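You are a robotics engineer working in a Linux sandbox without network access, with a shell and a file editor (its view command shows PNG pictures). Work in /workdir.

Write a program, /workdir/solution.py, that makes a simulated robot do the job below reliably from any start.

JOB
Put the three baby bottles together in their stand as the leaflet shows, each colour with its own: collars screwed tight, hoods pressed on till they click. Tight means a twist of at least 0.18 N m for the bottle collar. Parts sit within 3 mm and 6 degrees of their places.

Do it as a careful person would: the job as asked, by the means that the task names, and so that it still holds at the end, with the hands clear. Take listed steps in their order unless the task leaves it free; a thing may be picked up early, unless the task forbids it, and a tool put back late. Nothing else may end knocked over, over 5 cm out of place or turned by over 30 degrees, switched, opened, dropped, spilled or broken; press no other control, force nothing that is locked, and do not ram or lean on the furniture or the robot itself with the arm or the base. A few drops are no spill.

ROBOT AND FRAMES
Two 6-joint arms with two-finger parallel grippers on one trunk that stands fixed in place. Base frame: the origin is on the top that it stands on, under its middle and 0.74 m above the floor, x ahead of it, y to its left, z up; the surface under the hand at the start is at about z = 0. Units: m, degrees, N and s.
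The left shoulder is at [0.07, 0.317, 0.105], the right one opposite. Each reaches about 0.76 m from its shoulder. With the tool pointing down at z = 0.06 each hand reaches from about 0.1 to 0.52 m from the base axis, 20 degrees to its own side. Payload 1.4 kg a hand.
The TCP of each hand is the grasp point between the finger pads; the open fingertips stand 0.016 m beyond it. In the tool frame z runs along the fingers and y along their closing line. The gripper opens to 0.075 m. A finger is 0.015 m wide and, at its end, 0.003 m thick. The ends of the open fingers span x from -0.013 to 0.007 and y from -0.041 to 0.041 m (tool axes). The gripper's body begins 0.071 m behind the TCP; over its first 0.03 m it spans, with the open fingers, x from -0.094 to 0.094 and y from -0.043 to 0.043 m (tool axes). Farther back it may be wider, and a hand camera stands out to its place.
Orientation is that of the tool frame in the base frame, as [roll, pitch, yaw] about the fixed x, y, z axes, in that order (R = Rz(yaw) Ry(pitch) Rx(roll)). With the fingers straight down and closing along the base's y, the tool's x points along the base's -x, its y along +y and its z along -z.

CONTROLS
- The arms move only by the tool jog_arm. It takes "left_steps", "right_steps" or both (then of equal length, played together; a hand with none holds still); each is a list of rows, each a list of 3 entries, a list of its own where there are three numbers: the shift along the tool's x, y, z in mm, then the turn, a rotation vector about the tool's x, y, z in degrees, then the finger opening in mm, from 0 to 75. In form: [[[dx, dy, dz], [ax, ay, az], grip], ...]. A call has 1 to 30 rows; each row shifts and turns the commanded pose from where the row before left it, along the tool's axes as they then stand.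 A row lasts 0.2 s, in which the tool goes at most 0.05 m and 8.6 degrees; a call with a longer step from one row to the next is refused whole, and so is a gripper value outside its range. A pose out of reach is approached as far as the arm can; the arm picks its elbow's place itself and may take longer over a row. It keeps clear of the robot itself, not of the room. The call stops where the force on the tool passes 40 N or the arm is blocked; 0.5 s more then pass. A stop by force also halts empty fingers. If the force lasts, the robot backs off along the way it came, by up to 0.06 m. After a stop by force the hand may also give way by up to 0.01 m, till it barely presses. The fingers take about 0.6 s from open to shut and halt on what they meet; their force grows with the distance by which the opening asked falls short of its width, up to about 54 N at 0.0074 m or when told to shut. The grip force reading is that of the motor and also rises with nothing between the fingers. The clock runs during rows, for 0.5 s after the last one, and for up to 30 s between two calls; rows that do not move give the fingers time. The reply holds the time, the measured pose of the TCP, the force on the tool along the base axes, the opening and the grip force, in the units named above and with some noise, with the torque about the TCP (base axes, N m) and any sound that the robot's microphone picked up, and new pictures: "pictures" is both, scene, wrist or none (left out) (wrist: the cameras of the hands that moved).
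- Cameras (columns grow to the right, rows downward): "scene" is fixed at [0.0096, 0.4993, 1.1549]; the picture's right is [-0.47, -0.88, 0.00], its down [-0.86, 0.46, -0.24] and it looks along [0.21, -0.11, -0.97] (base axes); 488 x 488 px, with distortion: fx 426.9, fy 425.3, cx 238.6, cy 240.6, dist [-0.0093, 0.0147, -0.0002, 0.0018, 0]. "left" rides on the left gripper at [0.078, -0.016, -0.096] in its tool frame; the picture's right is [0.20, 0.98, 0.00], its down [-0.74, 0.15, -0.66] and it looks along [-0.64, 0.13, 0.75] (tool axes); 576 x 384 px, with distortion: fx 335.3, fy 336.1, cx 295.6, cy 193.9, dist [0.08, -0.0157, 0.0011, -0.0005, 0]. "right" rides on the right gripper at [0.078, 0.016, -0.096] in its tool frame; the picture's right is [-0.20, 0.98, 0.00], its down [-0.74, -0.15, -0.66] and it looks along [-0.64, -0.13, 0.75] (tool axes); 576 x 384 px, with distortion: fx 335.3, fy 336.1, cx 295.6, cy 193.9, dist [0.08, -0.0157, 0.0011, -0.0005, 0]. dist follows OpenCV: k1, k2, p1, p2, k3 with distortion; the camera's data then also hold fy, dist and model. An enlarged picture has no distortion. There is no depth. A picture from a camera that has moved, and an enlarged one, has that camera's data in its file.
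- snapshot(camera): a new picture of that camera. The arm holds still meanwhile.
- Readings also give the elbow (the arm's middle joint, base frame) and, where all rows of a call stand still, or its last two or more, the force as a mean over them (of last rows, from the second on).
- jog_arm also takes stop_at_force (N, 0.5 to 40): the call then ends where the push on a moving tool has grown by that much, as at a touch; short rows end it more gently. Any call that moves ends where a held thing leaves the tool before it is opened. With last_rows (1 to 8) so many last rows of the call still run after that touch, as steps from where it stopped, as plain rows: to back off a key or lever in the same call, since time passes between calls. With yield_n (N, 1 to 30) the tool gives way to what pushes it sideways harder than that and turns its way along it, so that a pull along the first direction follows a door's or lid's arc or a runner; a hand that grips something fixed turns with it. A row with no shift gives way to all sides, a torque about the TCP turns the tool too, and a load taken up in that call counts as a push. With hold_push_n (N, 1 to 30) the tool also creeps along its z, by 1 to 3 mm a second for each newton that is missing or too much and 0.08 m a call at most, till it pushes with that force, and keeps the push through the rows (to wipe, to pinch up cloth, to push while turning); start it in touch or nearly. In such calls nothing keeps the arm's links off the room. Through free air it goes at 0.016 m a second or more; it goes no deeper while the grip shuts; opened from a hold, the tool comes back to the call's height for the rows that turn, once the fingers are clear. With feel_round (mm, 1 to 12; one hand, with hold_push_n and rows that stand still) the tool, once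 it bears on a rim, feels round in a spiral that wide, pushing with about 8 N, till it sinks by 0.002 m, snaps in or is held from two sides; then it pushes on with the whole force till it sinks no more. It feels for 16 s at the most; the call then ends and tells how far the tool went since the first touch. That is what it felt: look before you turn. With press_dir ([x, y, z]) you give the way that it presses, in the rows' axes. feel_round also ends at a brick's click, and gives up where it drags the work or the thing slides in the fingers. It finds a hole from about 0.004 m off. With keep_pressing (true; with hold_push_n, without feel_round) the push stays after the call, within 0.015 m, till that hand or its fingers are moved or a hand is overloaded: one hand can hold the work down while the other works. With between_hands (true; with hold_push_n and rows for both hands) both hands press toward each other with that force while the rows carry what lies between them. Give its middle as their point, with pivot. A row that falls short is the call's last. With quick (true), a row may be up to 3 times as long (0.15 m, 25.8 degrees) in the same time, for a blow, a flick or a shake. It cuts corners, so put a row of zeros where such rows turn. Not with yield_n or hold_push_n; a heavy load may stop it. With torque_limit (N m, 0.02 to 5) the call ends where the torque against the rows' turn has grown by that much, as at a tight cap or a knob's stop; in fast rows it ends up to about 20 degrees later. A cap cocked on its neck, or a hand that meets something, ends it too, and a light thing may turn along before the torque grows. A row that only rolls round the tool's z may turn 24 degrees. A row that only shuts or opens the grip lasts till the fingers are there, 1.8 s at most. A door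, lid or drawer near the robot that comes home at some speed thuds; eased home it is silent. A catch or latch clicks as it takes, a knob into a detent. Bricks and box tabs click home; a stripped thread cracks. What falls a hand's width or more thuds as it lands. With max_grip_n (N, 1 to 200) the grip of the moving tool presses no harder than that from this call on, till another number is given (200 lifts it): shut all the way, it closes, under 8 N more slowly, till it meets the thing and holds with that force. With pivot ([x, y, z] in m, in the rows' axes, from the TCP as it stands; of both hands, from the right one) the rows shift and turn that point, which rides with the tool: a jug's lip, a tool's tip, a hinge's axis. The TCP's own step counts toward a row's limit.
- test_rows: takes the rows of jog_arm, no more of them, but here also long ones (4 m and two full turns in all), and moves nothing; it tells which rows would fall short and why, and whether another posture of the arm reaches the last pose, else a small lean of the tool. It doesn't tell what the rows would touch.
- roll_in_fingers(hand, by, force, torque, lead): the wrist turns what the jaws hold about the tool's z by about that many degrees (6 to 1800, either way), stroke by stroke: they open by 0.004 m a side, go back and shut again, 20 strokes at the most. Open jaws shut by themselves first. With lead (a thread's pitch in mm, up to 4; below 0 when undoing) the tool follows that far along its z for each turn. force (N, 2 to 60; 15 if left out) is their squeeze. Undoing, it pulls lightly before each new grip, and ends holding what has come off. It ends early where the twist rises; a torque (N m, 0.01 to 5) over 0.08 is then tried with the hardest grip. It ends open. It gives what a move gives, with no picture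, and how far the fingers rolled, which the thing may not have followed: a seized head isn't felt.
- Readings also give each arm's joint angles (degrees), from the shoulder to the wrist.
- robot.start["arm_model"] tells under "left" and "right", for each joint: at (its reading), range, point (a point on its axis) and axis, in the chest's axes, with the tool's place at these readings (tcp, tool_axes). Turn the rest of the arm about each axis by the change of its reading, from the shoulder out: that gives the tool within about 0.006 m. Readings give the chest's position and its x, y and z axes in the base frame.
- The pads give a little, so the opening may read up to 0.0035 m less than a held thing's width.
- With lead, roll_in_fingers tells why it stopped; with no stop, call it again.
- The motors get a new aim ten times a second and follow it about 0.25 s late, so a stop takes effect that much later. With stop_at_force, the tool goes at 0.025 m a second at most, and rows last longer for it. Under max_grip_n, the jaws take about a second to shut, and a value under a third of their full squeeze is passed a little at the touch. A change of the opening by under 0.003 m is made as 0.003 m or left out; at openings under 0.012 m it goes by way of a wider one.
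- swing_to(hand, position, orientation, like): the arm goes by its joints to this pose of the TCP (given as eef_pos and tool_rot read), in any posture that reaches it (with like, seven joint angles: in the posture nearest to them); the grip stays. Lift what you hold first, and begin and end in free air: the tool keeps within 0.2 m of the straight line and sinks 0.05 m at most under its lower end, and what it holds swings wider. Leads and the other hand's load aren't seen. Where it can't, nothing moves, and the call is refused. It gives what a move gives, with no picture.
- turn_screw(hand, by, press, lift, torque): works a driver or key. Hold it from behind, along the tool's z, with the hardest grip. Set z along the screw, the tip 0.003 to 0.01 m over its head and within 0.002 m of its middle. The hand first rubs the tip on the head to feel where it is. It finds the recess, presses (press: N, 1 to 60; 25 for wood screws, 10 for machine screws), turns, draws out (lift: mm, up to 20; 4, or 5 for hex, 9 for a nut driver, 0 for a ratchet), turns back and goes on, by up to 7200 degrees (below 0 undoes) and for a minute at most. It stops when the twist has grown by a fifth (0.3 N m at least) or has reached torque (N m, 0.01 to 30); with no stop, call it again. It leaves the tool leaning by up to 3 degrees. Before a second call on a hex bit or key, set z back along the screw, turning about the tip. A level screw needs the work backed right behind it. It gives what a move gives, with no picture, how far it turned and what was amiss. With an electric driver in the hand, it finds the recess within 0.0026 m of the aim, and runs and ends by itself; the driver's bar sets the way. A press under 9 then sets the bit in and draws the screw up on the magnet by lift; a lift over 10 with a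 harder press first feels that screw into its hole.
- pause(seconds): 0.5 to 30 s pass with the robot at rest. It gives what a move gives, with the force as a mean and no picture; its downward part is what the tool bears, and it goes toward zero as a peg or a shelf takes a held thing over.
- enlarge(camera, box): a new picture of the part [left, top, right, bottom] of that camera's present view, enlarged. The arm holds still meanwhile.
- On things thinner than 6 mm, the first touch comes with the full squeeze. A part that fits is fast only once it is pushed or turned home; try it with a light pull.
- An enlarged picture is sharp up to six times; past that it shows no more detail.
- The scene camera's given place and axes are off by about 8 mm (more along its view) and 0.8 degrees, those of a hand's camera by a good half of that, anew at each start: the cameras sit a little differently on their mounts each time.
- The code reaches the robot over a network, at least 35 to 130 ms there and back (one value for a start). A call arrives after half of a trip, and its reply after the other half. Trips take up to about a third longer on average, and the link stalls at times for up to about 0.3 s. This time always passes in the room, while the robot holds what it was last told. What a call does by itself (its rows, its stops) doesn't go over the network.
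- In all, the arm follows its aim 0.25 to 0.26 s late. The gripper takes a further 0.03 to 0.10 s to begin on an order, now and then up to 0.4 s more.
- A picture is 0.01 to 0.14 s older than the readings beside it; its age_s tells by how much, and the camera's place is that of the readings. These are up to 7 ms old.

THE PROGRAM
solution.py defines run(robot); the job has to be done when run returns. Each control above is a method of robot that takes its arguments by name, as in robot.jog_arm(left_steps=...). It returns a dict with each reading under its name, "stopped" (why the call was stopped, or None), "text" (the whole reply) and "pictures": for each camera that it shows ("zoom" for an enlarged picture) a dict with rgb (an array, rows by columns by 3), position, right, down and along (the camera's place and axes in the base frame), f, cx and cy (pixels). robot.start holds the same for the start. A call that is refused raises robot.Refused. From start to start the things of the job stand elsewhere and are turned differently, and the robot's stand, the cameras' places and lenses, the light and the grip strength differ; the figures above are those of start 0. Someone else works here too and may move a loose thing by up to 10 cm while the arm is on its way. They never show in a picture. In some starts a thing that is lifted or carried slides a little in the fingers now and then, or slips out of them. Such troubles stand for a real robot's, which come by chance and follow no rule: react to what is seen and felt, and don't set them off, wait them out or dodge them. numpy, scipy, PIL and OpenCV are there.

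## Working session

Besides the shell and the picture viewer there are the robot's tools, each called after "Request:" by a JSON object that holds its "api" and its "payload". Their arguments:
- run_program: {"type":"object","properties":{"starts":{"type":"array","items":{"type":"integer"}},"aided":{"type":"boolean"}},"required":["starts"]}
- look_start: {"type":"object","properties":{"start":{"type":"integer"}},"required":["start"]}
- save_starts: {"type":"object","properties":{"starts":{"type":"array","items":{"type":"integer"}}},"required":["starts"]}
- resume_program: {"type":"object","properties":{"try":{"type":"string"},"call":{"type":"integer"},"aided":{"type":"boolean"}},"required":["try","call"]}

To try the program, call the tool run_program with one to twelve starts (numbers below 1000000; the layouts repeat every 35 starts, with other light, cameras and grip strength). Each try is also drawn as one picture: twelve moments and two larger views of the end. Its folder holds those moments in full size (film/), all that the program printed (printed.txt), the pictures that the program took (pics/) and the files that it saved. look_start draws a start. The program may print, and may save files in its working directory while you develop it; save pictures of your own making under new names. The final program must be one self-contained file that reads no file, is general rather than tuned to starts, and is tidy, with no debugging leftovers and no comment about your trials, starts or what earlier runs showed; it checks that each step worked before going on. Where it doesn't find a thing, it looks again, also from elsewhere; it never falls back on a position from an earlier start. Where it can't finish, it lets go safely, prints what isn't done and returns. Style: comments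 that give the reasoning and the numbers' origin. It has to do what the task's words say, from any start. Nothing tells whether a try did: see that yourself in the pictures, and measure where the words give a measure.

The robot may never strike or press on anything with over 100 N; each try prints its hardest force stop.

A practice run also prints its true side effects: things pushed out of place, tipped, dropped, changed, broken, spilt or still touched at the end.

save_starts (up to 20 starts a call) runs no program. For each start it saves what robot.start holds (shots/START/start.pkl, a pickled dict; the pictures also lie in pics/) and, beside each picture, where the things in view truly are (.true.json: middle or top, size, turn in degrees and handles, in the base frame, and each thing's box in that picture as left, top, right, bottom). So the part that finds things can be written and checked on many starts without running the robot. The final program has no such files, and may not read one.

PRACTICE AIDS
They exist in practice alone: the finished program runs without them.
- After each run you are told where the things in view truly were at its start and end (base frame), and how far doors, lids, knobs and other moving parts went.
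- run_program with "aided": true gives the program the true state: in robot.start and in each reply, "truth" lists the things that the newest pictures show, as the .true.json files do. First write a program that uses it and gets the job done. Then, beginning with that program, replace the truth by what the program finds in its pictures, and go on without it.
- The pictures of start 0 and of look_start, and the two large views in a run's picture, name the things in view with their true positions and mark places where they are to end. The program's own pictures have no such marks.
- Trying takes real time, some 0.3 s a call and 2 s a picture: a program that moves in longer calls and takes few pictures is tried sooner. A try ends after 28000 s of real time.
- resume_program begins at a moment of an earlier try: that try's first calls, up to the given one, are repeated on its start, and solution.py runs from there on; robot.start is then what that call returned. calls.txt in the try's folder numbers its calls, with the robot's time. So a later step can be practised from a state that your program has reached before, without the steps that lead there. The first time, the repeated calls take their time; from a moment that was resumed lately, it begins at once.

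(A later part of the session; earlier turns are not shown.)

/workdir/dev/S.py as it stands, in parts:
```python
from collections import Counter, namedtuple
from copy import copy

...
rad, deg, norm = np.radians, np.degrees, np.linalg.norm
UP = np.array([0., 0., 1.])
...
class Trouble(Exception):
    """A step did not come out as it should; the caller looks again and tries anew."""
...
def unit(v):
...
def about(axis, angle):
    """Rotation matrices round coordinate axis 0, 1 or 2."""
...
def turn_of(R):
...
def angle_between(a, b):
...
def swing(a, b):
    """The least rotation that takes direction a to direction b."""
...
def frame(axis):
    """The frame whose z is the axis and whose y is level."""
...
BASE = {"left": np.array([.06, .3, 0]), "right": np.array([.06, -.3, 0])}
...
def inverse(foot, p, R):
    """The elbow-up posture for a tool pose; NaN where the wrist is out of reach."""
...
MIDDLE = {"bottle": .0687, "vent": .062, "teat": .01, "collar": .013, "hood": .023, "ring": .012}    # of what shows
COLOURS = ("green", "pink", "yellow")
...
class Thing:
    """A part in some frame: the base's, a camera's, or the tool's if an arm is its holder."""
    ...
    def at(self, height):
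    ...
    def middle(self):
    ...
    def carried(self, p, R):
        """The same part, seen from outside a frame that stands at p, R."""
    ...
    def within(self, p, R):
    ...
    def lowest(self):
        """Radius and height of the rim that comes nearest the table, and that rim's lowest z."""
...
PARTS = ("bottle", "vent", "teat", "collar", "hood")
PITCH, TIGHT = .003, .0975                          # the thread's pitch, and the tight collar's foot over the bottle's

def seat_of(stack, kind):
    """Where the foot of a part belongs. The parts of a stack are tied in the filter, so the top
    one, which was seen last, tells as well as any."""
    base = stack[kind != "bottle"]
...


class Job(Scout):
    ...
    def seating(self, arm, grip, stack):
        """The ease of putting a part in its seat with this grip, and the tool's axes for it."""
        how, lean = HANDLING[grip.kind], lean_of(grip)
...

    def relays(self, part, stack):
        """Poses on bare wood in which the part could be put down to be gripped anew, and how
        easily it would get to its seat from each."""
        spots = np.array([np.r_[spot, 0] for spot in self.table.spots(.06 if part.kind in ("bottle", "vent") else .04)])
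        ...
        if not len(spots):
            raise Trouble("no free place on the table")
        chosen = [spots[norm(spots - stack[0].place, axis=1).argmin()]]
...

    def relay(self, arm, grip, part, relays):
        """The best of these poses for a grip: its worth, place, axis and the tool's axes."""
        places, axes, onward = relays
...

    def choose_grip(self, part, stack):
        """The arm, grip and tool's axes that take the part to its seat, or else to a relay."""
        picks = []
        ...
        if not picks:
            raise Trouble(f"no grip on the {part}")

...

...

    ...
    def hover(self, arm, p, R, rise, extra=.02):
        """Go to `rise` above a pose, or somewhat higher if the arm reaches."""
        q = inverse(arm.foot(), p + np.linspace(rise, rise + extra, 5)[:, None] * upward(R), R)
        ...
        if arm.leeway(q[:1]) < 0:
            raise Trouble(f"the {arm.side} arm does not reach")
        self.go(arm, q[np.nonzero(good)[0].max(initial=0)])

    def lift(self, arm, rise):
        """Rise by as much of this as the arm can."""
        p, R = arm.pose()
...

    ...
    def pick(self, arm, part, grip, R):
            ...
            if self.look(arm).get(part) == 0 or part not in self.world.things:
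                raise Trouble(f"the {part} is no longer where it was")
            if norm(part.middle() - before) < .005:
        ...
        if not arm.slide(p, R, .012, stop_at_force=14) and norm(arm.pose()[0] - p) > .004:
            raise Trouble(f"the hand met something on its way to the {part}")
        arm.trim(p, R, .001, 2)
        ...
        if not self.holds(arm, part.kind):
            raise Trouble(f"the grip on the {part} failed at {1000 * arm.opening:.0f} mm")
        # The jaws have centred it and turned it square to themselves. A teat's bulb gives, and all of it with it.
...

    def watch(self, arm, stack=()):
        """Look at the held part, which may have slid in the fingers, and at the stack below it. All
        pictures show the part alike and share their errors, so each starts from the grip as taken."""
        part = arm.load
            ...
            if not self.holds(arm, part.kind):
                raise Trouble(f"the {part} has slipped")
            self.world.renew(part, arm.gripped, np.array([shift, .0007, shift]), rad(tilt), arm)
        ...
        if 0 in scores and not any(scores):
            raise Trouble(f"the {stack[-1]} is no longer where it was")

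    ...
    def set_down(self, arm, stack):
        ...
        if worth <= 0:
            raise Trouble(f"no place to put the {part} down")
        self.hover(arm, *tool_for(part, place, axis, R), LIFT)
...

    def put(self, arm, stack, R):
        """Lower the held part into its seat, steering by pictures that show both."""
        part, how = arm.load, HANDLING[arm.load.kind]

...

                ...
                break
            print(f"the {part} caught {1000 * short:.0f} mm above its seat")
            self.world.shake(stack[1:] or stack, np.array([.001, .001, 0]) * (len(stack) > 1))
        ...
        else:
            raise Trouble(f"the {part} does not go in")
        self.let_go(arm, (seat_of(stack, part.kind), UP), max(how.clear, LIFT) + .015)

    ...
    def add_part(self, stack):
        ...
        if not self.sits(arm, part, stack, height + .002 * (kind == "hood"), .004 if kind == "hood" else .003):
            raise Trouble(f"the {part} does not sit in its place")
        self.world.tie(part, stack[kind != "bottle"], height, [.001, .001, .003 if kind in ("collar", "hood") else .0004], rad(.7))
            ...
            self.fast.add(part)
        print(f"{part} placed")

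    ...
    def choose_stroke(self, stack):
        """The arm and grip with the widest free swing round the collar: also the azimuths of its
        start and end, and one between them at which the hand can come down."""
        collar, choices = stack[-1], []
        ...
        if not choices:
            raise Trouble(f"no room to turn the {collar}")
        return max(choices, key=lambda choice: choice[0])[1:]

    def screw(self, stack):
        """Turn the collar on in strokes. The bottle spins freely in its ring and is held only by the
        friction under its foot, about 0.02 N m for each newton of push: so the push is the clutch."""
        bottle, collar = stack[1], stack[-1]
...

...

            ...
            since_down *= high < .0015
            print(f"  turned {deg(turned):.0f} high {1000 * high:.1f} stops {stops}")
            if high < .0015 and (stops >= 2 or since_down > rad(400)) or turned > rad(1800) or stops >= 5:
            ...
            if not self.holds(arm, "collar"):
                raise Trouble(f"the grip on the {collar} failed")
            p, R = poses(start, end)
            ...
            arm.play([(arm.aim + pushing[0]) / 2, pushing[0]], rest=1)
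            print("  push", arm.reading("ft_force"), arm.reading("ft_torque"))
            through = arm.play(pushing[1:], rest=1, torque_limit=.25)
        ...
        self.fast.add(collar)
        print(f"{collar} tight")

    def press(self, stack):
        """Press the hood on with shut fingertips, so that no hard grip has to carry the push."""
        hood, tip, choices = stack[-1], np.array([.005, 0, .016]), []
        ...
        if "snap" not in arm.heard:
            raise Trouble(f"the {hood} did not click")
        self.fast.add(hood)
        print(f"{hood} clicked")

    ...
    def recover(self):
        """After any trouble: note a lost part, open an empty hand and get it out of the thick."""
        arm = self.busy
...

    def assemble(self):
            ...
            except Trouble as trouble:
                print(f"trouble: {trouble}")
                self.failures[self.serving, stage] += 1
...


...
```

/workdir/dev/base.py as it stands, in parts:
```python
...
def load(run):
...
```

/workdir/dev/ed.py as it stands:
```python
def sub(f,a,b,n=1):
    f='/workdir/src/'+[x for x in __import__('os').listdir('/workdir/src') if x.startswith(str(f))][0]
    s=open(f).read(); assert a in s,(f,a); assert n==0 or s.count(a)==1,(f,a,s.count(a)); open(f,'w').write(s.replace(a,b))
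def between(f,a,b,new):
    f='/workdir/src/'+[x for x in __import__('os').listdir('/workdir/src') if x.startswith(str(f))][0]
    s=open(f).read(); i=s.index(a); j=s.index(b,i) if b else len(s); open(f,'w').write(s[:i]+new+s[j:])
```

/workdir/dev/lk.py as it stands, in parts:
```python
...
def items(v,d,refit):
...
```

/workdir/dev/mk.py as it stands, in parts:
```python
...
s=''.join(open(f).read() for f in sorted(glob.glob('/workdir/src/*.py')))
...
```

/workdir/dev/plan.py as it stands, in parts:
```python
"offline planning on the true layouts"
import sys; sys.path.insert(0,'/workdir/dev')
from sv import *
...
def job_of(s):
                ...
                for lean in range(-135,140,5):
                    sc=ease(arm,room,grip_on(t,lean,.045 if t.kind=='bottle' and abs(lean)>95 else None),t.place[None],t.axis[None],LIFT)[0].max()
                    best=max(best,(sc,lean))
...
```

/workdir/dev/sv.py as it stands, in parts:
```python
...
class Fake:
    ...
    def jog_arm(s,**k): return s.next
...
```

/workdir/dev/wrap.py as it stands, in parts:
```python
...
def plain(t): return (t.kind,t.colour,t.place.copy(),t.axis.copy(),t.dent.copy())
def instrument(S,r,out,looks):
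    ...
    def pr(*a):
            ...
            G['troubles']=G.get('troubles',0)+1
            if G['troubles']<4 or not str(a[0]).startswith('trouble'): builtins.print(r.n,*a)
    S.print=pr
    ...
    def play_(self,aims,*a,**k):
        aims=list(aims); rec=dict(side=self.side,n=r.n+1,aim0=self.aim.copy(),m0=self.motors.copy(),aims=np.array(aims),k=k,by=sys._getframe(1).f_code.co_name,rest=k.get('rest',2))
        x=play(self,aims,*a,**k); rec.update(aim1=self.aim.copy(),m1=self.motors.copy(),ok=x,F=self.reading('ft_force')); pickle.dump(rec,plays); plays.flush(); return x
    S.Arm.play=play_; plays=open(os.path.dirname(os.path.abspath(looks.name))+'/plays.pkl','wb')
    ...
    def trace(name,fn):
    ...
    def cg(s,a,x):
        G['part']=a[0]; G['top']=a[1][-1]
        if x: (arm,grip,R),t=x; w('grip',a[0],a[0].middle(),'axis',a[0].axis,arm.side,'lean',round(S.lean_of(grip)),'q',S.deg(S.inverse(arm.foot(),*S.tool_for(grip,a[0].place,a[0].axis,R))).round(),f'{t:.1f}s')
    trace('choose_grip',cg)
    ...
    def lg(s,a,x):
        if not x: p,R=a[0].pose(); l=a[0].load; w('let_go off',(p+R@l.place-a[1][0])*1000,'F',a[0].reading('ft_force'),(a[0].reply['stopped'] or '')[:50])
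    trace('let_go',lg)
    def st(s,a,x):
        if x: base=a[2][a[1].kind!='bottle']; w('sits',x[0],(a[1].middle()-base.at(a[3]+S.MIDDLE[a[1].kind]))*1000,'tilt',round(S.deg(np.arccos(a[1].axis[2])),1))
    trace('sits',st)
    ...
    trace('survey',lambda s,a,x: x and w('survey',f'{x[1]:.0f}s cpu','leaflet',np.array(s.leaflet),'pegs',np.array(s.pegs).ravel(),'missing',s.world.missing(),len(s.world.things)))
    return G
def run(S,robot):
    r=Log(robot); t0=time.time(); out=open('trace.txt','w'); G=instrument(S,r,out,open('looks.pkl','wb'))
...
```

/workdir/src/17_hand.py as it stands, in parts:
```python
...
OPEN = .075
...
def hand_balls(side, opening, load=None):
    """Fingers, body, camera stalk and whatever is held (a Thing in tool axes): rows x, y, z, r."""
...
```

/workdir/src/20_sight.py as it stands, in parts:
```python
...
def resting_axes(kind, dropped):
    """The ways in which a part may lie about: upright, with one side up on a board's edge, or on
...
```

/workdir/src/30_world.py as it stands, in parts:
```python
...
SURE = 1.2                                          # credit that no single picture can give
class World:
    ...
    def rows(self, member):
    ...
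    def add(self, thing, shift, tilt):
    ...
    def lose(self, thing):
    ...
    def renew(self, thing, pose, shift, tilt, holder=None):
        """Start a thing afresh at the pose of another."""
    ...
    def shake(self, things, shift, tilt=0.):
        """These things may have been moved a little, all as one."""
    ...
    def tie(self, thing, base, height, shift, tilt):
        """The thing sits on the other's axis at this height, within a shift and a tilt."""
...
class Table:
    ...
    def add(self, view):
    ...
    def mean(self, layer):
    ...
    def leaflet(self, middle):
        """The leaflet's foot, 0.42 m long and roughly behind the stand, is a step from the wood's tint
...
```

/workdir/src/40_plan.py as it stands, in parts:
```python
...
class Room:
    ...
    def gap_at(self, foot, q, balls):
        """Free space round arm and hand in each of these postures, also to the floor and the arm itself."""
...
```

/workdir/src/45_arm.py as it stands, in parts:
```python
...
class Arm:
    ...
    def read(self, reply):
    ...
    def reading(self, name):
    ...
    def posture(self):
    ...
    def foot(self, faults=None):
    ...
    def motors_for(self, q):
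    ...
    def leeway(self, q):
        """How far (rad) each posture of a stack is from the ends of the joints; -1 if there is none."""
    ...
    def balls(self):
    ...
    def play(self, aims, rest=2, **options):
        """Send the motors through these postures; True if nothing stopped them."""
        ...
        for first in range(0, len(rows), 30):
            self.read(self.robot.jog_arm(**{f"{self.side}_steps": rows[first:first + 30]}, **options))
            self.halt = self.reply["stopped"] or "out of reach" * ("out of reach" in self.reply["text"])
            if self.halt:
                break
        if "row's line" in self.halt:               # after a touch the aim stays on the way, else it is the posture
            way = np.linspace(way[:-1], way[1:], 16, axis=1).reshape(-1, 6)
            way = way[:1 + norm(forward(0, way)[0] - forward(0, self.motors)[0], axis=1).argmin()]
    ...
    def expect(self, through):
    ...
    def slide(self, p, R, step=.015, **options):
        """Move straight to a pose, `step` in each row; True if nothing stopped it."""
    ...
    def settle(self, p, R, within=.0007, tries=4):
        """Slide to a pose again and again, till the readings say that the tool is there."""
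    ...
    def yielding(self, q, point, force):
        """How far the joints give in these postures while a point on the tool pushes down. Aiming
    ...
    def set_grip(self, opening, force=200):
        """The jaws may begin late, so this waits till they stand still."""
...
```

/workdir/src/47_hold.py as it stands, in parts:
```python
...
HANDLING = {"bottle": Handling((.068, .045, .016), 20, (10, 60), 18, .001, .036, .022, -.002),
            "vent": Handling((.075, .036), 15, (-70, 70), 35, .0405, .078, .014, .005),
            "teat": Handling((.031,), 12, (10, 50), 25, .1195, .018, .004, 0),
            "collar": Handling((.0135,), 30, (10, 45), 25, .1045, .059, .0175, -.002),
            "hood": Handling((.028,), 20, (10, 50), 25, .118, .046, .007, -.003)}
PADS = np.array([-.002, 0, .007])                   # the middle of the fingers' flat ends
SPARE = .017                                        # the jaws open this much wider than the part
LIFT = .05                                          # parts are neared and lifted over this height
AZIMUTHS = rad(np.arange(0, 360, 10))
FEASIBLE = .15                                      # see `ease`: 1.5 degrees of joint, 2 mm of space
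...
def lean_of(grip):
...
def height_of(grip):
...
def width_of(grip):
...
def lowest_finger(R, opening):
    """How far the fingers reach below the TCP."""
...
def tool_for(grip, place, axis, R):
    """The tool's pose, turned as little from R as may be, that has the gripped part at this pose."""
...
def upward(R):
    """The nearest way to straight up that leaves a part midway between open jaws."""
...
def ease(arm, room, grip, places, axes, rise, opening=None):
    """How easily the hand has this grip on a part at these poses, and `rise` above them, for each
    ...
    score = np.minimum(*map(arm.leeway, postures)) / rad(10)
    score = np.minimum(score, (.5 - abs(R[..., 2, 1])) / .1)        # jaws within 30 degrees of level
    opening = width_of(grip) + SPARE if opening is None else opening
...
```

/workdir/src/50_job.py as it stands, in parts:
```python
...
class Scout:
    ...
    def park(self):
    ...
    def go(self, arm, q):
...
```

```bash
cd /workdir; cat > src/60_job.py <<'E'


# ------------------------------------------------------------------------------ the job

# The leaflet's order. A stack is a ring and what stands in it.
PARTS = ("bottle", "vent", "teat", "collar", "hood")
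PITCH, TIGHT = .003, .0975                          # the thread's pitch, and the tight collar's foot over the bottle's
BULB, PINCH = .0122, .0095                          # a teat's bulb, and the opening asked to hold it with some 10 N
ATTEMPTS = 10                                       # for each part; a change of grip counts as one


def base_of(stack, kind):
    return stack[0] if kind == "bottle" else stack[:2][-1]


def seat_of(stack, kind):
    """Where the foot of a part belongs. The parts of a stack are tied in the filter, so the top
    one, which was seen last, tells as well as any."""
    return np.r_[stack[-1].place[:2], base_of(stack, kind).place[2] + HANDLING[kind].seat]


class Planner(Scout):
    """Chooses arms and grips."""

    def seating(self, arm, grip, stack):
        """The ease of putting a part in its seat with this grip, and the tool's axes for it."""
        how, lean = HANDLING[grip.kind], lean_of(grip)
        if not how.leans[0] - 10 < lean < how.leans[1] + 10 or height_of(grip) < how.heights[0] - .03:
            return 0, None
        score, R = ease(arm, self.room(arm, stack), grip, (seat_of(stack, grip.kind) + how.drop * UP)[None],
                        UP[None], how.clear - how.drop)
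        outside = max(how.leans[0] - lean, lean - how.leans[1], 0)
        return score.max() * (1 - abs(abs(lean) - how.best) / 200 - .2 * (lean < 0) - outside / 25), R[0, score.argmax()]

    def relays(self, part, stack):
        """Poses on bare wood in which the part could be put down to be gripped anew, and how
        easily it would get to its seat from each."""
        long = part.kind in ("bottle", "vent")
        spots = np.array([np.r_[spot, 0] for spot in self.table.spots(.06 if long else .04)]).reshape(-1, 3)
        others = np.array([t.middle() for t in self.world.things if t is not part and not t.holder])
        reach = norm(spots[:, None] - list(BASE.values()), axis=-1).min(1)
        spots = spots[(reach > .17) & (reach < .5) & (spots[:, 0] > .14) & (spots[:, 0] < self.leaflet[0] - .08)
                      & (spots[:, 1] > self.wall + .2) & (norm(spots[:, None, :2] - others[:, :2], axis=-1).min(1) > .1)]
        if not len(spots):
            raise Trouble("no free place on the table")
        chosen = [spots[norm(spots - stack[0].place, axis=1).argmin()]]
        while len(chosen) < min(len(spots), 12):    # spread out, but near the stand for choice
            apart = norm(spots[:, None] - chosen, axis=-1).min(1)
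            chosen.append(spots[np.argmax(apart / (.15 + norm(spots - stack[0].place, axis=1)) ** 2)])
        poses = [Thing(part.kind, part.colour, 0 * UP, axis) for axis in resting_axes(part.kind, True)
                 if -.5 < axis[2] < (.5 if part.kind == "vent" else 2)]
        places = np.array([spot - pose.middle() * [1, 1, 0] - pose.lowest()[2] * UP for spot in chosen for pose in poses])
        axes = np.array([pose.axis for pose in poses] * len(chosen))
        # From a pose that leads nowhere it is at least within easy reach for another change of grip.
        onward = .14 - .1 * norm(places - [.3, stack[0].place[1], 0], axis=1) + .02 * axes[:, 2]
        for arm in self.arms:
            for grip in (grip_on(part, lean) for lean in range(-65, 66, 10)):
                final = self.seating(arm, grip, stack)[0]
                if final > FEASIBLE:
                    score = ease(arm, self.room(arm, [part]), grip, places, axes, LIFT)[0].max(1)
                    onward = np.maximum(onward, np.minimum(score, final))
        # A short part that is let go at a tilt rights itself; on its side it may roll.
        return places, axes, onward * (1 if long else np.interp(axes[:, 2], [.5, .95, 1], [.3, .6, 1]))

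    def relay(self, arm, grip, part, relays):
        """The best of these poses for a grip: its worth, place, axis and the tool's axes."""
        places, axes, onward = relays
        score, R = ease(arm, self.room(arm, [part]), grip, places, axes, LIFT)
        worth = np.minimum(score, onward[:, None] + .1 * score * onward[:, None]) * (score > FEASIBLE)
        i, j = np.unravel_index(worth.argmax(), worth.shape)
        return worth[i, j], places[i], axes[i], R[i, j]

    def choose_grip(self, part, stack):
        """The arm, grip and tool's axes that take the part to its seat, or else to a relay."""
        picks = []
        for arm in self.arms:
            room = self.room(arm, [part])
            for rank, height in enumerate(HANDLING[part.kind].heights):
                for grip in (grip_on(part, lean, height) for lean in range(-145, 146, 5)):
                    score, R = ease(arm, room, grip, part.place[None], part.axis[None], LIFT)
                    if score.max() > FEASIBLE:
                        picks.append((score.max() * .8 ** rank, arm, grip, R[0, score.argmax()]))
        picks.sort(key=lambda pick: -pick[0])

        def both(first, second):
            return (min(first, second) + .1 * (first + second)) * (second > 0)

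        finals = [self.seating(arm, grip, stack)[0] for _, arm, grip, _ in picks]
        worths = [both(pick[0], final * (final > FEASIBLE + .05)) for pick, final in zip(picks, finals)]
        if picks and max(worths) < .5:
            relays, tried = self.relays(part, stack), set()
            for i, (score, arm, grip, _) in enumerate(picks):
                sort = arm, round(lean_of(grip) / 15)
                if sort not in tried and len(tried) < 16:
                    tried.add(sort)
                    worths[i] = max(worths[i], .6 * both(score, self.relay(arm, grip, part, relays)[0]))
        if max(worths, default=0) <= 0:
            raise Trouble(f"no grip on the {part}")
        return picks[np.argmax(worths)][1:]

    def choose_stroke(self, stack):
        """The arm and grip with the widest free swing round the collar: also the azimuths of its
        start and end, and one between them at which the hand can come down."""
        collar, choices = stack[-1], []
        places = stack[1].place + np.outer([HANDLING["collar"].seat, TIGHT], UP)
        for arm in self.arms:
            room = self.room(arm, stack)
            for lean in range(10, 45, 5):
                grip = grip_on(collar, lean)
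                free = ease(arm, room, grip, places, np.array([UP, UP]), 0, OPEN)[0].min(0) > .35
                way_in = ease(arm, room, grip, places[:1], UP[None], LIFT, OPEN)[0][0]
                for i in np.nonzero(free & (way_in > FEASIBLE))[0]:
                    ahead, back = (min(np.cumprod(np.roll(free, -i)[:0:-1][::way]).sum(), 8) for way in (-1, 1))
                    choices.append((ahead + back + 4 * way_in[i] - lean / 10 + 2 * (arm is self.busy),
                                    arm, grip, AZIMUTHS[i] + rad(10) * np.array([ahead, 0, -back])))
        if not choices:
            raise Trouble(f"no room to turn the {collar}")
        return max(choices, key=lambda choice: choice[0])[1:]


class Job(Planner):
    def __init__(self, robot):
        super().__init__(robot)
        self.fast = set()                           # collars that are tight and hoods that have clicked
        self.failures = Counter()                   # by colour and stage
        self.serving = None                         # the colour that is being worked on

    # -------------------------------------------------------------------------- picking and placing

    def hover(self, arm, p, R, rise, extra=.02):
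        """Go to `rise` above a pose, or somewhat higher if the arm reaches."""
        q = inverse(arm.foot(), p + np.linspace(rise, rise + extra, 5)[:, None] * upward(R), R)
        good = (arm.leeway(q) > .05) & (self.room(arm).gap_at(arm.foot(), np.nan_to_num(q), arm.balls()) > .005)
        if arm.leeway(q[:1]) < 0:
            raise Trouble(f"the {arm.side} arm does not reach")
        arm.goal = q[0]
        self.go(arm, q[np.nonzero(good)[0].max(initial=0)])

    def lift(self, arm, rise):
        """Rise by as much of this as the arm can."""
        p, R = arm.pose()
        lifts = np.arange(.005, rise + .001, .005)
        reached = np.cumprod(arm.leeway(inverse(arm.foot(), p + lifts[:, None] * upward(R), R)) > .015).sum()
        if reached:
            arm.expect(arm.slide(p + lifts[reached - 1] * upward(R), R))

    def lower(self, arm, p, R, step, force):
        """Go down to a pose, or to a touch; returns how far short that is. The joints' friction can
        feel like a touch, but only once."""
        for _ in range(2):
            through = arm.slide(p, R, step, stop_at_force=force)
            short = (arm.pose()[0] - p)[2]
            if through or short < .002:
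                break
            arm.expect("row's line" in arm.halt)
        return short

    def holds(self, arm, grip):
        # The pads give by up to 3.5 mm. Empty jaws go all the way to the opening asked.
        return max(width_of(grip) - .006, arm.grip + .0004) < arm.opening < width_of(grip) + .004

    def pick(self, arm, part, grip, R):
        arm.grip = width_of(grip) + SPARE

        def pose():
            p, R_now = tool_for(grip, part.place, part.axis, R)
            dig = part.lowest()[2] + .001 - p[2] + lowest_finger(R_now, arm.grip)
            return p + np.clip(dig, 0, .006) * upward(R_now), R_now

        def check():
            for _ in range(3):
                before = part.middle()
                if self.look(arm).get(part) == 0 or part not in self.world.things:
                    arm.goal = None
                    raise Trouble(f"the {part} is no longer where it was")
                if norm(part.middle() - before) < .005:
                    break

        self.hover(arm, *pose(), LIFT)
        check()
        p, R = pose()
        arm.settle(p + (LIFT - .01) * upward(R), R, .002, 2)
        if self.lower(arm, p, R, .012, 12) > .005:
            raise Trouble(f"the hand met something on its way to the {part}")
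        check()
        arm.settle(*pose(), .001, 2)
        arm.set_grip(PINCH * (part.kind == "teat"), HANDLING[part.kind].force)
        if not self.holds(arm, grip):
            raise Trouble(f"the grip on the {part} failed at {1000 * arm.opening:.0f} mm")
        # The jaws have centred it and turned it square to themselves. A teat's bulb gives, and all of it with it.
        held, height = part.within(*arm.pose()), height_of(grip)
        axis = unit(held.axis * [1, 0, 1])
        dent = np.sqrt(np.clip(1 - arm.opening / BULB, .01, .3)) * (part.kind == "teat")
        arm.gripped = Thing(part.kind, part.colour, held.at(height) * [1, 0, 1] - height * axis, axis, np.array([0, dent, 0]))
        arm.load = part
        self.world.renew(part, arm.gripped, .002, rad(4), arm)
        self.lift(arm, LIFT + .02)
        self.watch(arm)

    def watch(self, arm, stack=()):
        """Look at the held part, which may have slid in the fingers, and at the stack below it. All
        pictures show the part alike and share their errors, so each starts from the grip as taken."""
        part = arm.load
        for shift, tilt in ((.0015, 4), (.006, 12)):
            if not self.holds(arm, arm.gripped):
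                raise Trouble(f"the {part} has slipped")
            self.world.renew(part, arm.gripped, np.array([shift, .0007, shift]), rad(tilt), arm)
            shown = self.look(arm)
            if shown.get(part) != 0:
                break
        if tilt > 4 and (shown.get(part) or 0) > .7:
            arm.gripped = copy(part)
        if stack and stack[-1].credit < 0 and not shown.get(stack[-1]):
            raise Trouble(f"the {stack[-1]} is no longer where it was")

    def release(self, arm, place, axis):
        """The held part is expected to come to rest like this."""
        part, arm.load = arm.load, None
        self.world.renew(part, Thing(part.kind, part.colour, place, axis), .003, rad(6))
        part.credit, part.best, part.sense = 1.9 * SURE, 0, .15

    def let_go(self, arm, place, axis, rise):
        self.release(arm, place, axis)
        arm.set_grip(width_of(arm.gripped) + SPARE)
        self.lift(arm, rise)

    def set_down(self, arm, stack):
        part = arm.load
        worth, place, axis, R = self.relay(arm, part, part, self.relays(part, stack))
        if worth <= 0:
            raise Trouble(f"no place to put the {part} down")
        self.hover(arm, *tool_for(part, place, axis, R), LIFT)
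        self.watch(arm)
        p, R = tool_for(part, place, axis, R)
        p[2] = max(p[2], lowest_finger(R, arm.opening + SPARE) + .002)
        arm.settle(p + .012 * UP, R, .0015, 3)
        self.lower(arm, p - .0015 * UP, R, .004, 6)
        down = part.carried(*arm.pose())
        if axis[2] < .5:
            self.world.dropped.add((part.colour, part.kind))
        self.let_go(arm, down.place, UP if axis[2] > .5 else down.axis, LIFT + .02)
        self.look(arm)

    def put(self, arm, stack, R):
        """Lower the held part into its seat, steering by pictures that show both."""
        part, how = arm.load, HANDLING[arm.load.kind]

        def pose(rise):
            return tool_for(part, seat_of(stack, part.kind) + rise * UP, UP, R)

        def line_up(rise, within):
            for _ in range(4):
                self.watch(arm, stack)
                held = part.carried(*arm.pose())
                off = held.place - seat_of(stack, part.kind) - rise * UP
                if norm(off[:2]) < within and abs(off[2]) < .003 and angle_between(held.axis, UP) < rad(2):
                    break
                arm.settle(*pose(rise), .7 * within)

        self.hover(arm, *pose(0), how.clear)
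        line_up(how.clear, .002)
        for _ in range(3):
            arm.settle(*pose(how.entry + .004))
            line_up(how.entry + .004, .0009)
            short = self.lower(arm, *pose(how.drop), .004, 8) + min(how.drop, 0)
            if short < .004:
                return self.let_go(arm, seat_of(stack, part.kind), UP, max(how.clear, LIFT) + .015)
            print(f"the {part} caught {1000 * short:.0f} mm above its seat")
            self.world.shake(stack[1:] or stack, np.array([.001, .001, 0]) * (len(stack) > 1))
            self.lift(arm, how.entry + .006 - short)
        raise Trouble(f"the {part} does not go in")

    def sits(self, part, stack):
        """Whether the part is upright on the stack's axis at the height of its seat."""
        # A hood rests a little high till it is pressed.
        height, sunk = HANDLING[part.kind].seat + .002 * (part.kind == "hood"), .004 if part.kind == "hood" else .003
        if len(stack) > 1:
            self.world.shake(stack[1:], np.array([.0008, .0008, 0]))
        for attempt in range(4):
            shown = self.inspect(part) if attempt or not self.busy else self.look(self.busy)
            if part not in self.world.things:
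                return False
            if shown.get(part) == 0:
                self.world.shake([part], .004, rad(8))
            elif shown.get(part):
                off = part.middle() - base_of(stack, part.kind).at(height + MIDDLE[part.kind])
                # The task allows 3 mm and 6 degrees; a single look has to show it well within that.
                misfit = max(norm(off[:2]) / .003, abs(off[2]) / sunk, angle_between(part.axis, UP) / rad(6))
                if misfit < (.65 if attempt == 0 else 1):
                    return True
                if attempt > 1:
                    break
        return False

    def add_part(self, stack):
        """Take the stack's next part one stage on: to its seat, or to where it can be gripped better."""
        kind = PARTS[len(stack) - 1]
        colour = {"vent": "blue", "teat": "beige"}.get(kind, stack[0].colour)
        failures = self.failures[stack[0].colour, len(stack)]

        def on_top():
            return next((t for t in self.best(colour, kind) if norm(t.place - seat_of(stack, kind)) < .035), None)

        def accept(part):
            if not part or not self.sits(part, stack):
                return False
            self.world.tie(part, base_of(stack, kind), HANDLING[kind].seat,
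                           [.001, .001, .003 if kind in ("collar", "hood") else .0004], rad(.7))
            part.seated = True
            stack.append(part)
            print(f"{part} placed")
            return True

        carried_over = self.busy and self.busy.load
        if not carried_over:
            if accept(on_top()):
                return
            part = on_top() or self.find(colour, kind, failures)
            arm, grip, R = self.choose_grip(part, stack)
            self.pick(arm, part, grip, R)
        arm, part = self.busy, self.busy.load
        score, R = self.seating(arm, part, stack)
        # After trouble with a part in the hand, a new grip is tried every other time.
        if part.kind != kind or score < FEASIBLE or carried_over and failures % 2 == 0:
            return self.set_down(arm, stack)
        arm.heard = ""
        self.put(arm, stack, R)
        if kind == "hood" and "snap" in arm.heard:
            self.fast.add(part)
        if not accept(part):
            raise Trouble(f"the {part} does not sit in its place")

    # -------------------------------------------------------------------------- screwing and pressing

    def screw(self, stack):
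        """Turn the collar on in strokes. The bottle spins freely in its ring and is held only by the
        friction under its foot, about 0.02 N m for each newton of push: so the push is the clutch."""
        bottle, collar = stack[1], stack[-1]
        arm, grip, (start, way_in, end) = self.choose_stroke(stack)

        def poses(a, b):
            R = about(2, np.linspace(a, b, int(abs(b - a) / rad(7)) + 2)[1:]) @ swing(grip.axis, UP)
            return collar.place - R @ grip.place, R

        def pose(a):
            return [x[-1] for x in poses(a, a)]

        def swing_round(a, b):
            arm.expect(arm.play(arm.motors_for(inverse(arm.foot(), *poses(a, b))), rest=1))

        arm.grip = OPEN
        self.hover(arm, *pose(way_in), LIFT, .01)
        self.look(arm)
        arm.expect(arm.slide(*pose(way_in), .012))
        azimuth, turned, since_down, stops = way_in, 0, 0, 0
        while True:
            swing_round(azimuth, start)
            azimuth = start
            self.world.shake([collar], np.array([0, 0, .001]))
            self.world.shake(stack[1:], np.array([.0005, .0005, 0]))
            self.look(arm)
            # The collar comes down by 7 mm in all. One that jams high up is cocked on its thread.
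            high = collar.place[2] - bottle.place[2] - TIGHT
            down = high < .0025
            since_down *= down
            print(f"  turned {deg(turned):.0f} high {1000 * high:.1f} stops {stops}")
            if down and stops >= 2 or since_down > rad(900) or turned > rad(2200) or stops >= 5:
                break
            arm.settle(*pose(start), .001, 3)
            arm.set_grip(0, 32)
            if not self.holds(arm, grip):
                raise Trouble(f"the grip on the {collar} failed")
            p, R = poses(start, end)
            p[:, 2] = arm.pose()[0][2] - np.linspace(0, PITCH * (start - end) / (2 * np.pi), len(p))
            q = np.array([arm.posture(), *inverse(arm.foot(), p, R)])
            pushing = arm.motors_for(q) + arm.yielding(q, PADS, 18 if since_down < rad(450) else 25)
            arm.play([(arm.aim + pushing[0]) / 2, pushing[0]], rest=1)
            through = arm.play(pushing[1:], rest=1, torque_limit=.25)
            print("  end ", arm.reading("ft_force"), arm.reading("ft_torque"), arm.halt[:60], arm.heard)
            stroke = max(-turn_of(arm.pose()[1] @ pose(start)[1].T)[2], 0)
            azimuth, turned, since_down = start - stroke, turned + stroke, since_down + stroke
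            stops = stops + 1 if "torque" in arm.halt else 0
            if through:
                arm.play([arm.motors_for(q[-1])], rest=0)
            arm.set_grip(OPEN)
        swing_round(azimuth, way_in)
        self.lift(arm, LIFT + .015)
        if not (down and stops >= 2):
            raise Trouble(f"the {collar} does not get tight")
        self.fast.add(collar)
        print(f"{collar} tight")

    def press(self, stack):
        """Press the hood on with shut fingertips, so that no hard grip has to carry the push."""
        hood, tip, choices = stack[-1], np.array([.005, 0, .016]), []
        for arm in self.arms:
            for lean in range(15, 50, 5):
                grip = grip_on(hood, lean, .0466, tip)
                score, R = ease(arm, self.room(arm, stack), grip, hood.place[None], UP[None], .015, 0)
                choices.append((score.max() - lean / 200 + .2 * (arm is self.busy), arm, grip, R[0, score.argmax()]))
        _, arm, grip, R = max(choices, key=lambda choice: choice[0])
        self.hover(arm, *tool_for(grip, hood.place, UP, R), .015, .01)
        self.look(arm)
        arm.set_grip(0, 10)
        p, R = tool_for(grip, hood.place, UP, R)
        arm.settle(p + .004 * UP, R, .001, 3)
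        arm.heard = ""
        arm.slide(p - .001 * UP, R, .004)
        for force in (7, 13, 19, 25, 30, 34):       # push fits take 5 to about 25 N
            q = inverse(arm.foot(), np.r_[p[:2], arm.pose()[0][2]], R)
            through = arm.play([arm.motors_for(q) + arm.yielding(q, tip, force)], rest=3)
            print("  press", force, arm.reading("ft_force"), (1000 * (arm.pose()[0] - p)).round(1), arm.heard)
            if "snap" in arm.heard or not through:
                break
        arm.play([arm.motors_for(q)], rest=0)
        if "snap" in arm.heard:
            self.fast.add(hood)
        self.lift(arm, .025)
        arm.set_grip(OPEN)
        self.world.shake([hood], np.array([.0005, .0005, .002]))
        if hood not in self.fast:
            raise Trouble(f"the {hood} did not click")
        print(f"{hood} clicked")

    # -------------------------------------------------------------------------- the whole

    def recover(self, trouble):
        """After any trouble: note a lost part, open an empty hand and get it out of the thick."""
        print(f"trouble: {trouble}")
        for arm in self.arms:
            arm.shunned += [] if arm.goal is None else [arm.goal]
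            arm.goal = None
        arm = self.busy
        if not arm:
            return
        arm.play([arm.motors])
        if arm.load and not self.holds(arm, arm.gripped):
            part = arm.load
            self.world.dropped.add((part.colour, part.kind))
            seat = seat_of(self.stacks[self.serving], part.kind)
            if norm((part.carried(*arm.pose()).place - seat)[:2]) < .015:
                self.release(arm, seat, UP)         # it may have fallen into its place
            else:
                self.world.lose(part)
                arm.load = None
        if not arm.load and arm.grip <= PINCH:
            arm.set_grip(min(arm.opening + SPARE, OPEN))
        if self.room(arm).gap_at(arm.foot(), arm.posture()[None], arm.balls()) < .02:
            with suppress(Trouble):
                self.lift(arm, LIFT)

    def stage(self, stack):
        """From 1 for the bare ring to 6; a half less while the collar or the hood is loose."""
        return len(stack) - .5 * (stack[-1].kind in ("collar", "hood") and stack[-1] not in self.fast)

    def assemble(self):
        """Do each of the leaflet's steps for all three bottles before the next."""
        while True:
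            jobs, holding = [], self.busy and self.busy.load
            for colour, stack in self.stacks.items():
                top = stack[-1]
                if top.credit < 0 and top.kind not in ("ring", "collar") and top not in self.fast:
                    stack.pop()                     # missed in several pictures: it is checked anew
                    top.seated, top.credit = False, 1.9 * SURE
                stage = self.stage(stack)
                if stage < 6 and self.failures[colour, stage] < ATTEMPTS and (not holding or colour == self.serving):
                    jobs.append((stage, self.failures[colour, stage], colour))
            if not jobs and not (holding and self.empty_hand()):
                return
            if not jobs:
                continue
            stage, _, self.serving = min(jobs)
            stack = self.stacks[self.serving]
            try:
                {4.5: self.screw, 5.5: self.press}.get(stage, self.add_part)(stack)
            except Trouble as trouble:
                self.recover(trouble)
            self.failures[self.serving, stage] += 1
            for arm in self.arms:
                arm.goal = None

    def empty_hand(self):
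        """Put down a part that can't be fitted; as a last resort, on whatever is below it."""
        arm = self.busy
        for _ in range(3):
            try:
                if arm.load:
                    self.set_down(arm, self.stacks[self.serving])
            except Trouble as trouble:
                self.recover(trouble)
        if arm.load:
            p, R = arm.pose()
            with suppress(Trouble):
                self.lower(arm, p - arm.load.carried(p, R).lowest()[2] * UP, R, .01, 6)
            down = arm.load.carried(*arm.pose())
            with suppress(Trouble):
                self.let_go(arm, down.place, down.axis, LIFT)
        return True

    def report(self):
        for colour in COLOURS:
            stage = self.stage(self.stacks[colour]) if self.stacks else 1
            step = {4.5: "tightening the collar", 5.5: "pressing the hood on"}.get(stage)
            print(f"{colour} bottle done" if stage == 6 else
                  f"not done: the {colour} bottle, from {step or 'fitting the ' + PARTS[int(stage) - 1]} on")


def run(robot):
    job = Job(robot)
    try:
        job.survey()
        job.assemble()
    except Trouble as trouble:
        job.recover(trouble)
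    with suppress(Trouble):
        job.park()
    job.report()
E
cat > /tmp/e.py <<'E'
import sys; sys.path.insert(0,'/workdir/dev')
from ed import *
sub('00','from copy import copy','from contextlib import suppress\nfrom copy import copy')
sub(45,'''            self.read(self.robot.jog_arm(**{f"{self.side}_steps": rows[first:first + 30]}, **options))
''','''            try:
                self.read(self.robot.jog_arm(**{f"{self.side}_steps": rows[first:first + 30]}, **options))
            except self.robot.Refused as refusal:
                self.aim = way[first]
                raise Trouble(f"the robot refused a move: {refusal}")
''')
w=open('/workdir/dev/wrap.py').read()
w=w.replace("(p+R@l.place-a[1][0])*1000","(p+R@l.place-a[1])*1000")
w=w.replace("""if x: base=a[2][a[1].kind!='bottle']; w('sits',x[0],(a[1].middle()-base.at(a[3]+S.MIDDLE[a[1].kind]))*1000,'tilt',round(S.deg(np.arccos(a[1].axis[2])),1))""","""G['part']=a[0]
        if x: base=S.base_of(a[1],a[0].kind); w('sits',x[0],(a[0].middle()-base.at(S.HANDLING[a[0].kind].seat+S.MIDDLE[a[0].kind]))*1000,'tilt',round(S.deg(np.arccos(a[0].axis[2])),1))""")
w=w.replace("'lean',round(S.lean_of(grip)),'q'","'lean',round(S.lean_of(grip)),'h',round(1000*S.height_of(grip)),'q'")
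w=w.replace("    return G\n","    trace('survey',lambda s,a,x: x and pickle.dump(dict(means=[np.float16(s.table.mean(i)) for i in range(3)],leaflet=s.leaflet,pegs=s.pegs,things=[plain(t) for t in s.world.things]),open('table.pkl','wb')))\n    return G\n")
w=w.replace("if G['troubles']<4 or not str(a[0]).startswith('trouble'): builtins.print(r.n,*a)","if G['troubles']<4 and str(a[0]).startswith('trouble'): builtins.print(r.n,str(a[0])[9:90])")
open('/workdir/dev/wrap.py','w').write(w)
E
python3 /tmp/e.py; sed -i "s/ease(arm,room,grip_on(t,lean,.045 if t.kind=='bottle' and abs(lean)>95 else None),t.place\[None\],t.axis\[None\],LIFT)\[0\].max()/max(ease(arm,room,grip_on(t,lean,h),t.place[None],t.axis[None],LIFT)[0].max() for h in HANDLING[t.kind].heights)/" dev/plan.py; python3 dev/mk.py dev; time python3 dev/plan.py 3 12 14 15 21 23 27 30 32
```

```text
3 vent[0.55 0.6 ] az128 leaf0.29 [  0.26 -85.  ] vent[0.43 0.8 ] az123 leaf0.49 [   0.57 -100.  ]
12 bottle[0.6  0.71] az-174 leaf0.41 [ 0.09 25.  ]
21 vent[0.33 0.72] az144 leaf0.51 [  0.11 -40.  ]
23 vent[0.47 0.61] az-142 leaf0.45 [  0.5 -50. ]
32 bottle[0.63 0.7 ] az0 leaf0.44 [  0. 125.]
real	0m6.294s
user	0m5.974s
sys	0m0.119s
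```

```bash
cd /workdir; cat > /tmp/c.py <<'E'
import sys; sys.path.insert(0,'/workdir/dev')
from plan import *
for s,kind,xy in ((12,'bottle',(.6,.71)),(32,'bottle',(.63,.7)),(21,'vent',(.33,.72)),(3,'vent',(.55,.6))):
    j=job_of(s); t=min((t for t in j.world.things if t.kind==kind),key=lambda t:norm(t.middle()[:2]-xy)); arm=j.arms[0]; room=j.room(arm,[t]); rows=[]
    print(s,t.place,t.axis,[(o.kind,o.middle()) for o in j.world.things if o is not t and norm(o.middle()-t.middle())<.11])
    for h in (*HANDLING[kind].heights,*([.085,.103] if kind=='bottle' else [.02,.055])):
      rows=[]
      for lean in range(-145,146,5):
        g=grip_on(t,lean,h); R=frame(t.axis)@about(2,AZIMUTHS)@swing(g.axis,UP); p=t.place-R@g.place
        q=[inverse(arm.foot(),p+l*upward(R),R) for l in(0,LIFT)]; lw=deg(np.minimum(*map(arm.leeway,q))); op=width_of(g)+SPARE
        for i in np.nonzero((lw>0)&(abs(R[:,2,1])<.55))[0]:
            gap=1000*room.gap_at(arm.foot(),q[0][i:i+1],hand_balls('left',op))[0]; dig=1000*(p[i,2]-lowest_finger(R[i],op)-t.lowest()[2])
            rows.append((min(lw[i]/10,gap/15,(dig+6)/6,(.5-abs(R[i,2,1]))/.1),lean,lw[i],gap,dig,R[i,2,1],*deg(q[0][i])))
      if rows: print('  ',h,np.array(max(rows)).round(1))
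E
python3 /tmp/c.py
```

```text
12 [0.67 0.71 0.03] [-0.99 -0.1   0.  ] []
   0.068 [  0.  -45.   22.7   5.1  -2.1   0.5  35.   61.6  48.5  17.8   1.9  40.7]
   0.045 [  0.  -45.    1.7   5.1  -2.1   0.5  33.9  72.3  27.4  28.1   1.1  40.1]
   0.016 [ -1.  -35.    4.6 -15.4  -1.8   0.5  34.5  73.5  30.4  16.2   8.   39.8]
   0.085 [  0.6 -45.   15.2   8.8   2.9   0.3  38.   61.6  44.7  26.    9.8  36.1]
   0.103 [  0.4 -50.   13.    6.4   5.3   0.3  38.   60.9  43.7  31.9   6.8  36.7]
32 [0.56 0.7  0.03] [1. 0. 0.] []
   0.068 [  0.  135.   12.9   5.1  -2.1   0.5  33.9  66.6  38.6  22.8   5.8  43.8]
   0.045 [  0.  130.   17.3   2.4  -2.1   0.5  34.2  63.2  43.   25.4   2.5  44.2]
   0.016 [ -0.1 120.   10.2  -0.8  -1.9   0.5  33.7  64.9  36.   38.   -4.8  43.7]
   0.085 [ -0.3 140.   11.9  -5.2  -2.    0.5  34.1  68.4  37.7  18.3   9.4  43.4]
   0.103 [ -1.  145.    8.5 -15.4   1.7   0.5  34.2  71.6  34.2  14.8  12.9  42.7]
21 [0.38 0.69 0.01] [-0.81  0.59  0.09] [('bottle', array([0.36, 0.65, 0.08]))]
   0.075 [  1.1  70.   11.1  16.6   5.3  -0.2  69.3  53.8  53.2  67.7  17.1 -73.3]
   0.036 [  1.   60.   12.7  14.7   4.3  -0.2  67.8  55.4  54.8  66.9  26.6 -73.8]
   0.02 [  0.3  60.   34.7   4.7   0.8  -0.3  66.6  45.6  74.7  46.8  28.8 -74.6]
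   0.055 [  1.   65.   11.9  15.4   4.8  -0.2  68.5  54.5  54.   67.4  21.8 -73.6]
3 [0.58 0.56 0.  ] [-0.59  0.75  0.31] [('bottle', array([0.49, 0.65, 0.08]))]
   0.075 [  0.3 -85.   12.1   4.3   9.1   0.3  24.3  61.6  38.3  63.  -16.3  82.9]
   0.036 [ -0.1 -80.   33.8  -2.2   0.    0.5  21.5  49.9  65.4  37.5 -13.6  84.2]
   0.02 [  0.1  80.   29.2   3.   -5.5  -0.5  29.2  47.   68.8  35.5  -9.9 -88.8]
   0.055 [  0.1 -85.   33.5   1.7   2.7   0.5  21.9  50.   65.3  37.9 -18.3  84.5]
```

```bash
cd /workdir; python3 - <<'E'
import sys; sys.path.insert(0,'/workdir/dev')
from ed import *
sub(47,'(.5 - abs(R[..., 2, 1])) / .1)        # jaws within 30 degrees of level','(.6 - abs(R[..., 2, 1])) / .15)       # jaws within 35 degrees of level')
E
python3 dev/mk.py dev; python3 dev/plan.py 12 32; cat > /tmp/c.py <<'E'
import sys; sys.path.insert(0,'/workdir/dev')
from plan import *
for s in (12,32):
    j=job_of(s)
    for t in [t for t in j.world.things if t.kind=='bottle']:
        t0=time.time(); st=j.stacks[t.colour]; arm,g,R=j.choose_grip(t,st); f=j.seating(arm,g,st)[0]
        print(s,t.middle(),arm.side,lean_of(g),height_of(g),'final',f,f or j.relay(arm,g,t,j.relays(t,st))[:3],round(time.time()-t0,1))
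E
python3 /tmp/c.py
```

```text
12 bottle[0.6  0.71] az-174 leaf0.41 [  0.57 -50.  ]
32 bottle[0.63 0.7 ] az0 leaf0.44 [  0.29 135.  ]
12 [0.34 0.8  0.03] left 119.99999999999999 0.06799999999999999 final 0 (np.float64(0.9778700942173045), array([0.19, 0.1 , 0.03]), array([0.71, 0.71, 0.  ])) 1.1
12 [0.6  0.71 0.03] left -50.0 0.068 final 0 (np.float64(1.0035954356812333), array([0.27, 0.15, 0.  ]), array([0., 0., 1.])) 1.0
12 [0.26 0.7  0.08] left 20.0 0.06800000000000002 final 1.0589027896987218 1.0589027896987218 0.3
32 [0.34 0.6  0.08] left 20.0 0.06800000000000002 final 1.05930146656355 1.05930146656355 0.3
32 [0.63 0.7  0.03] left 135.0 0.068 final 0 (np.float64(0.9729000688937391), array([0.27, 0.21, 0.03]), array([-0.38, -0.92,  0.  ])) 1.2
32 [0.27 0.37 0.03] left 50.0 0.068 final 0.9194878715910154 0.9194878715910154 0.3
```

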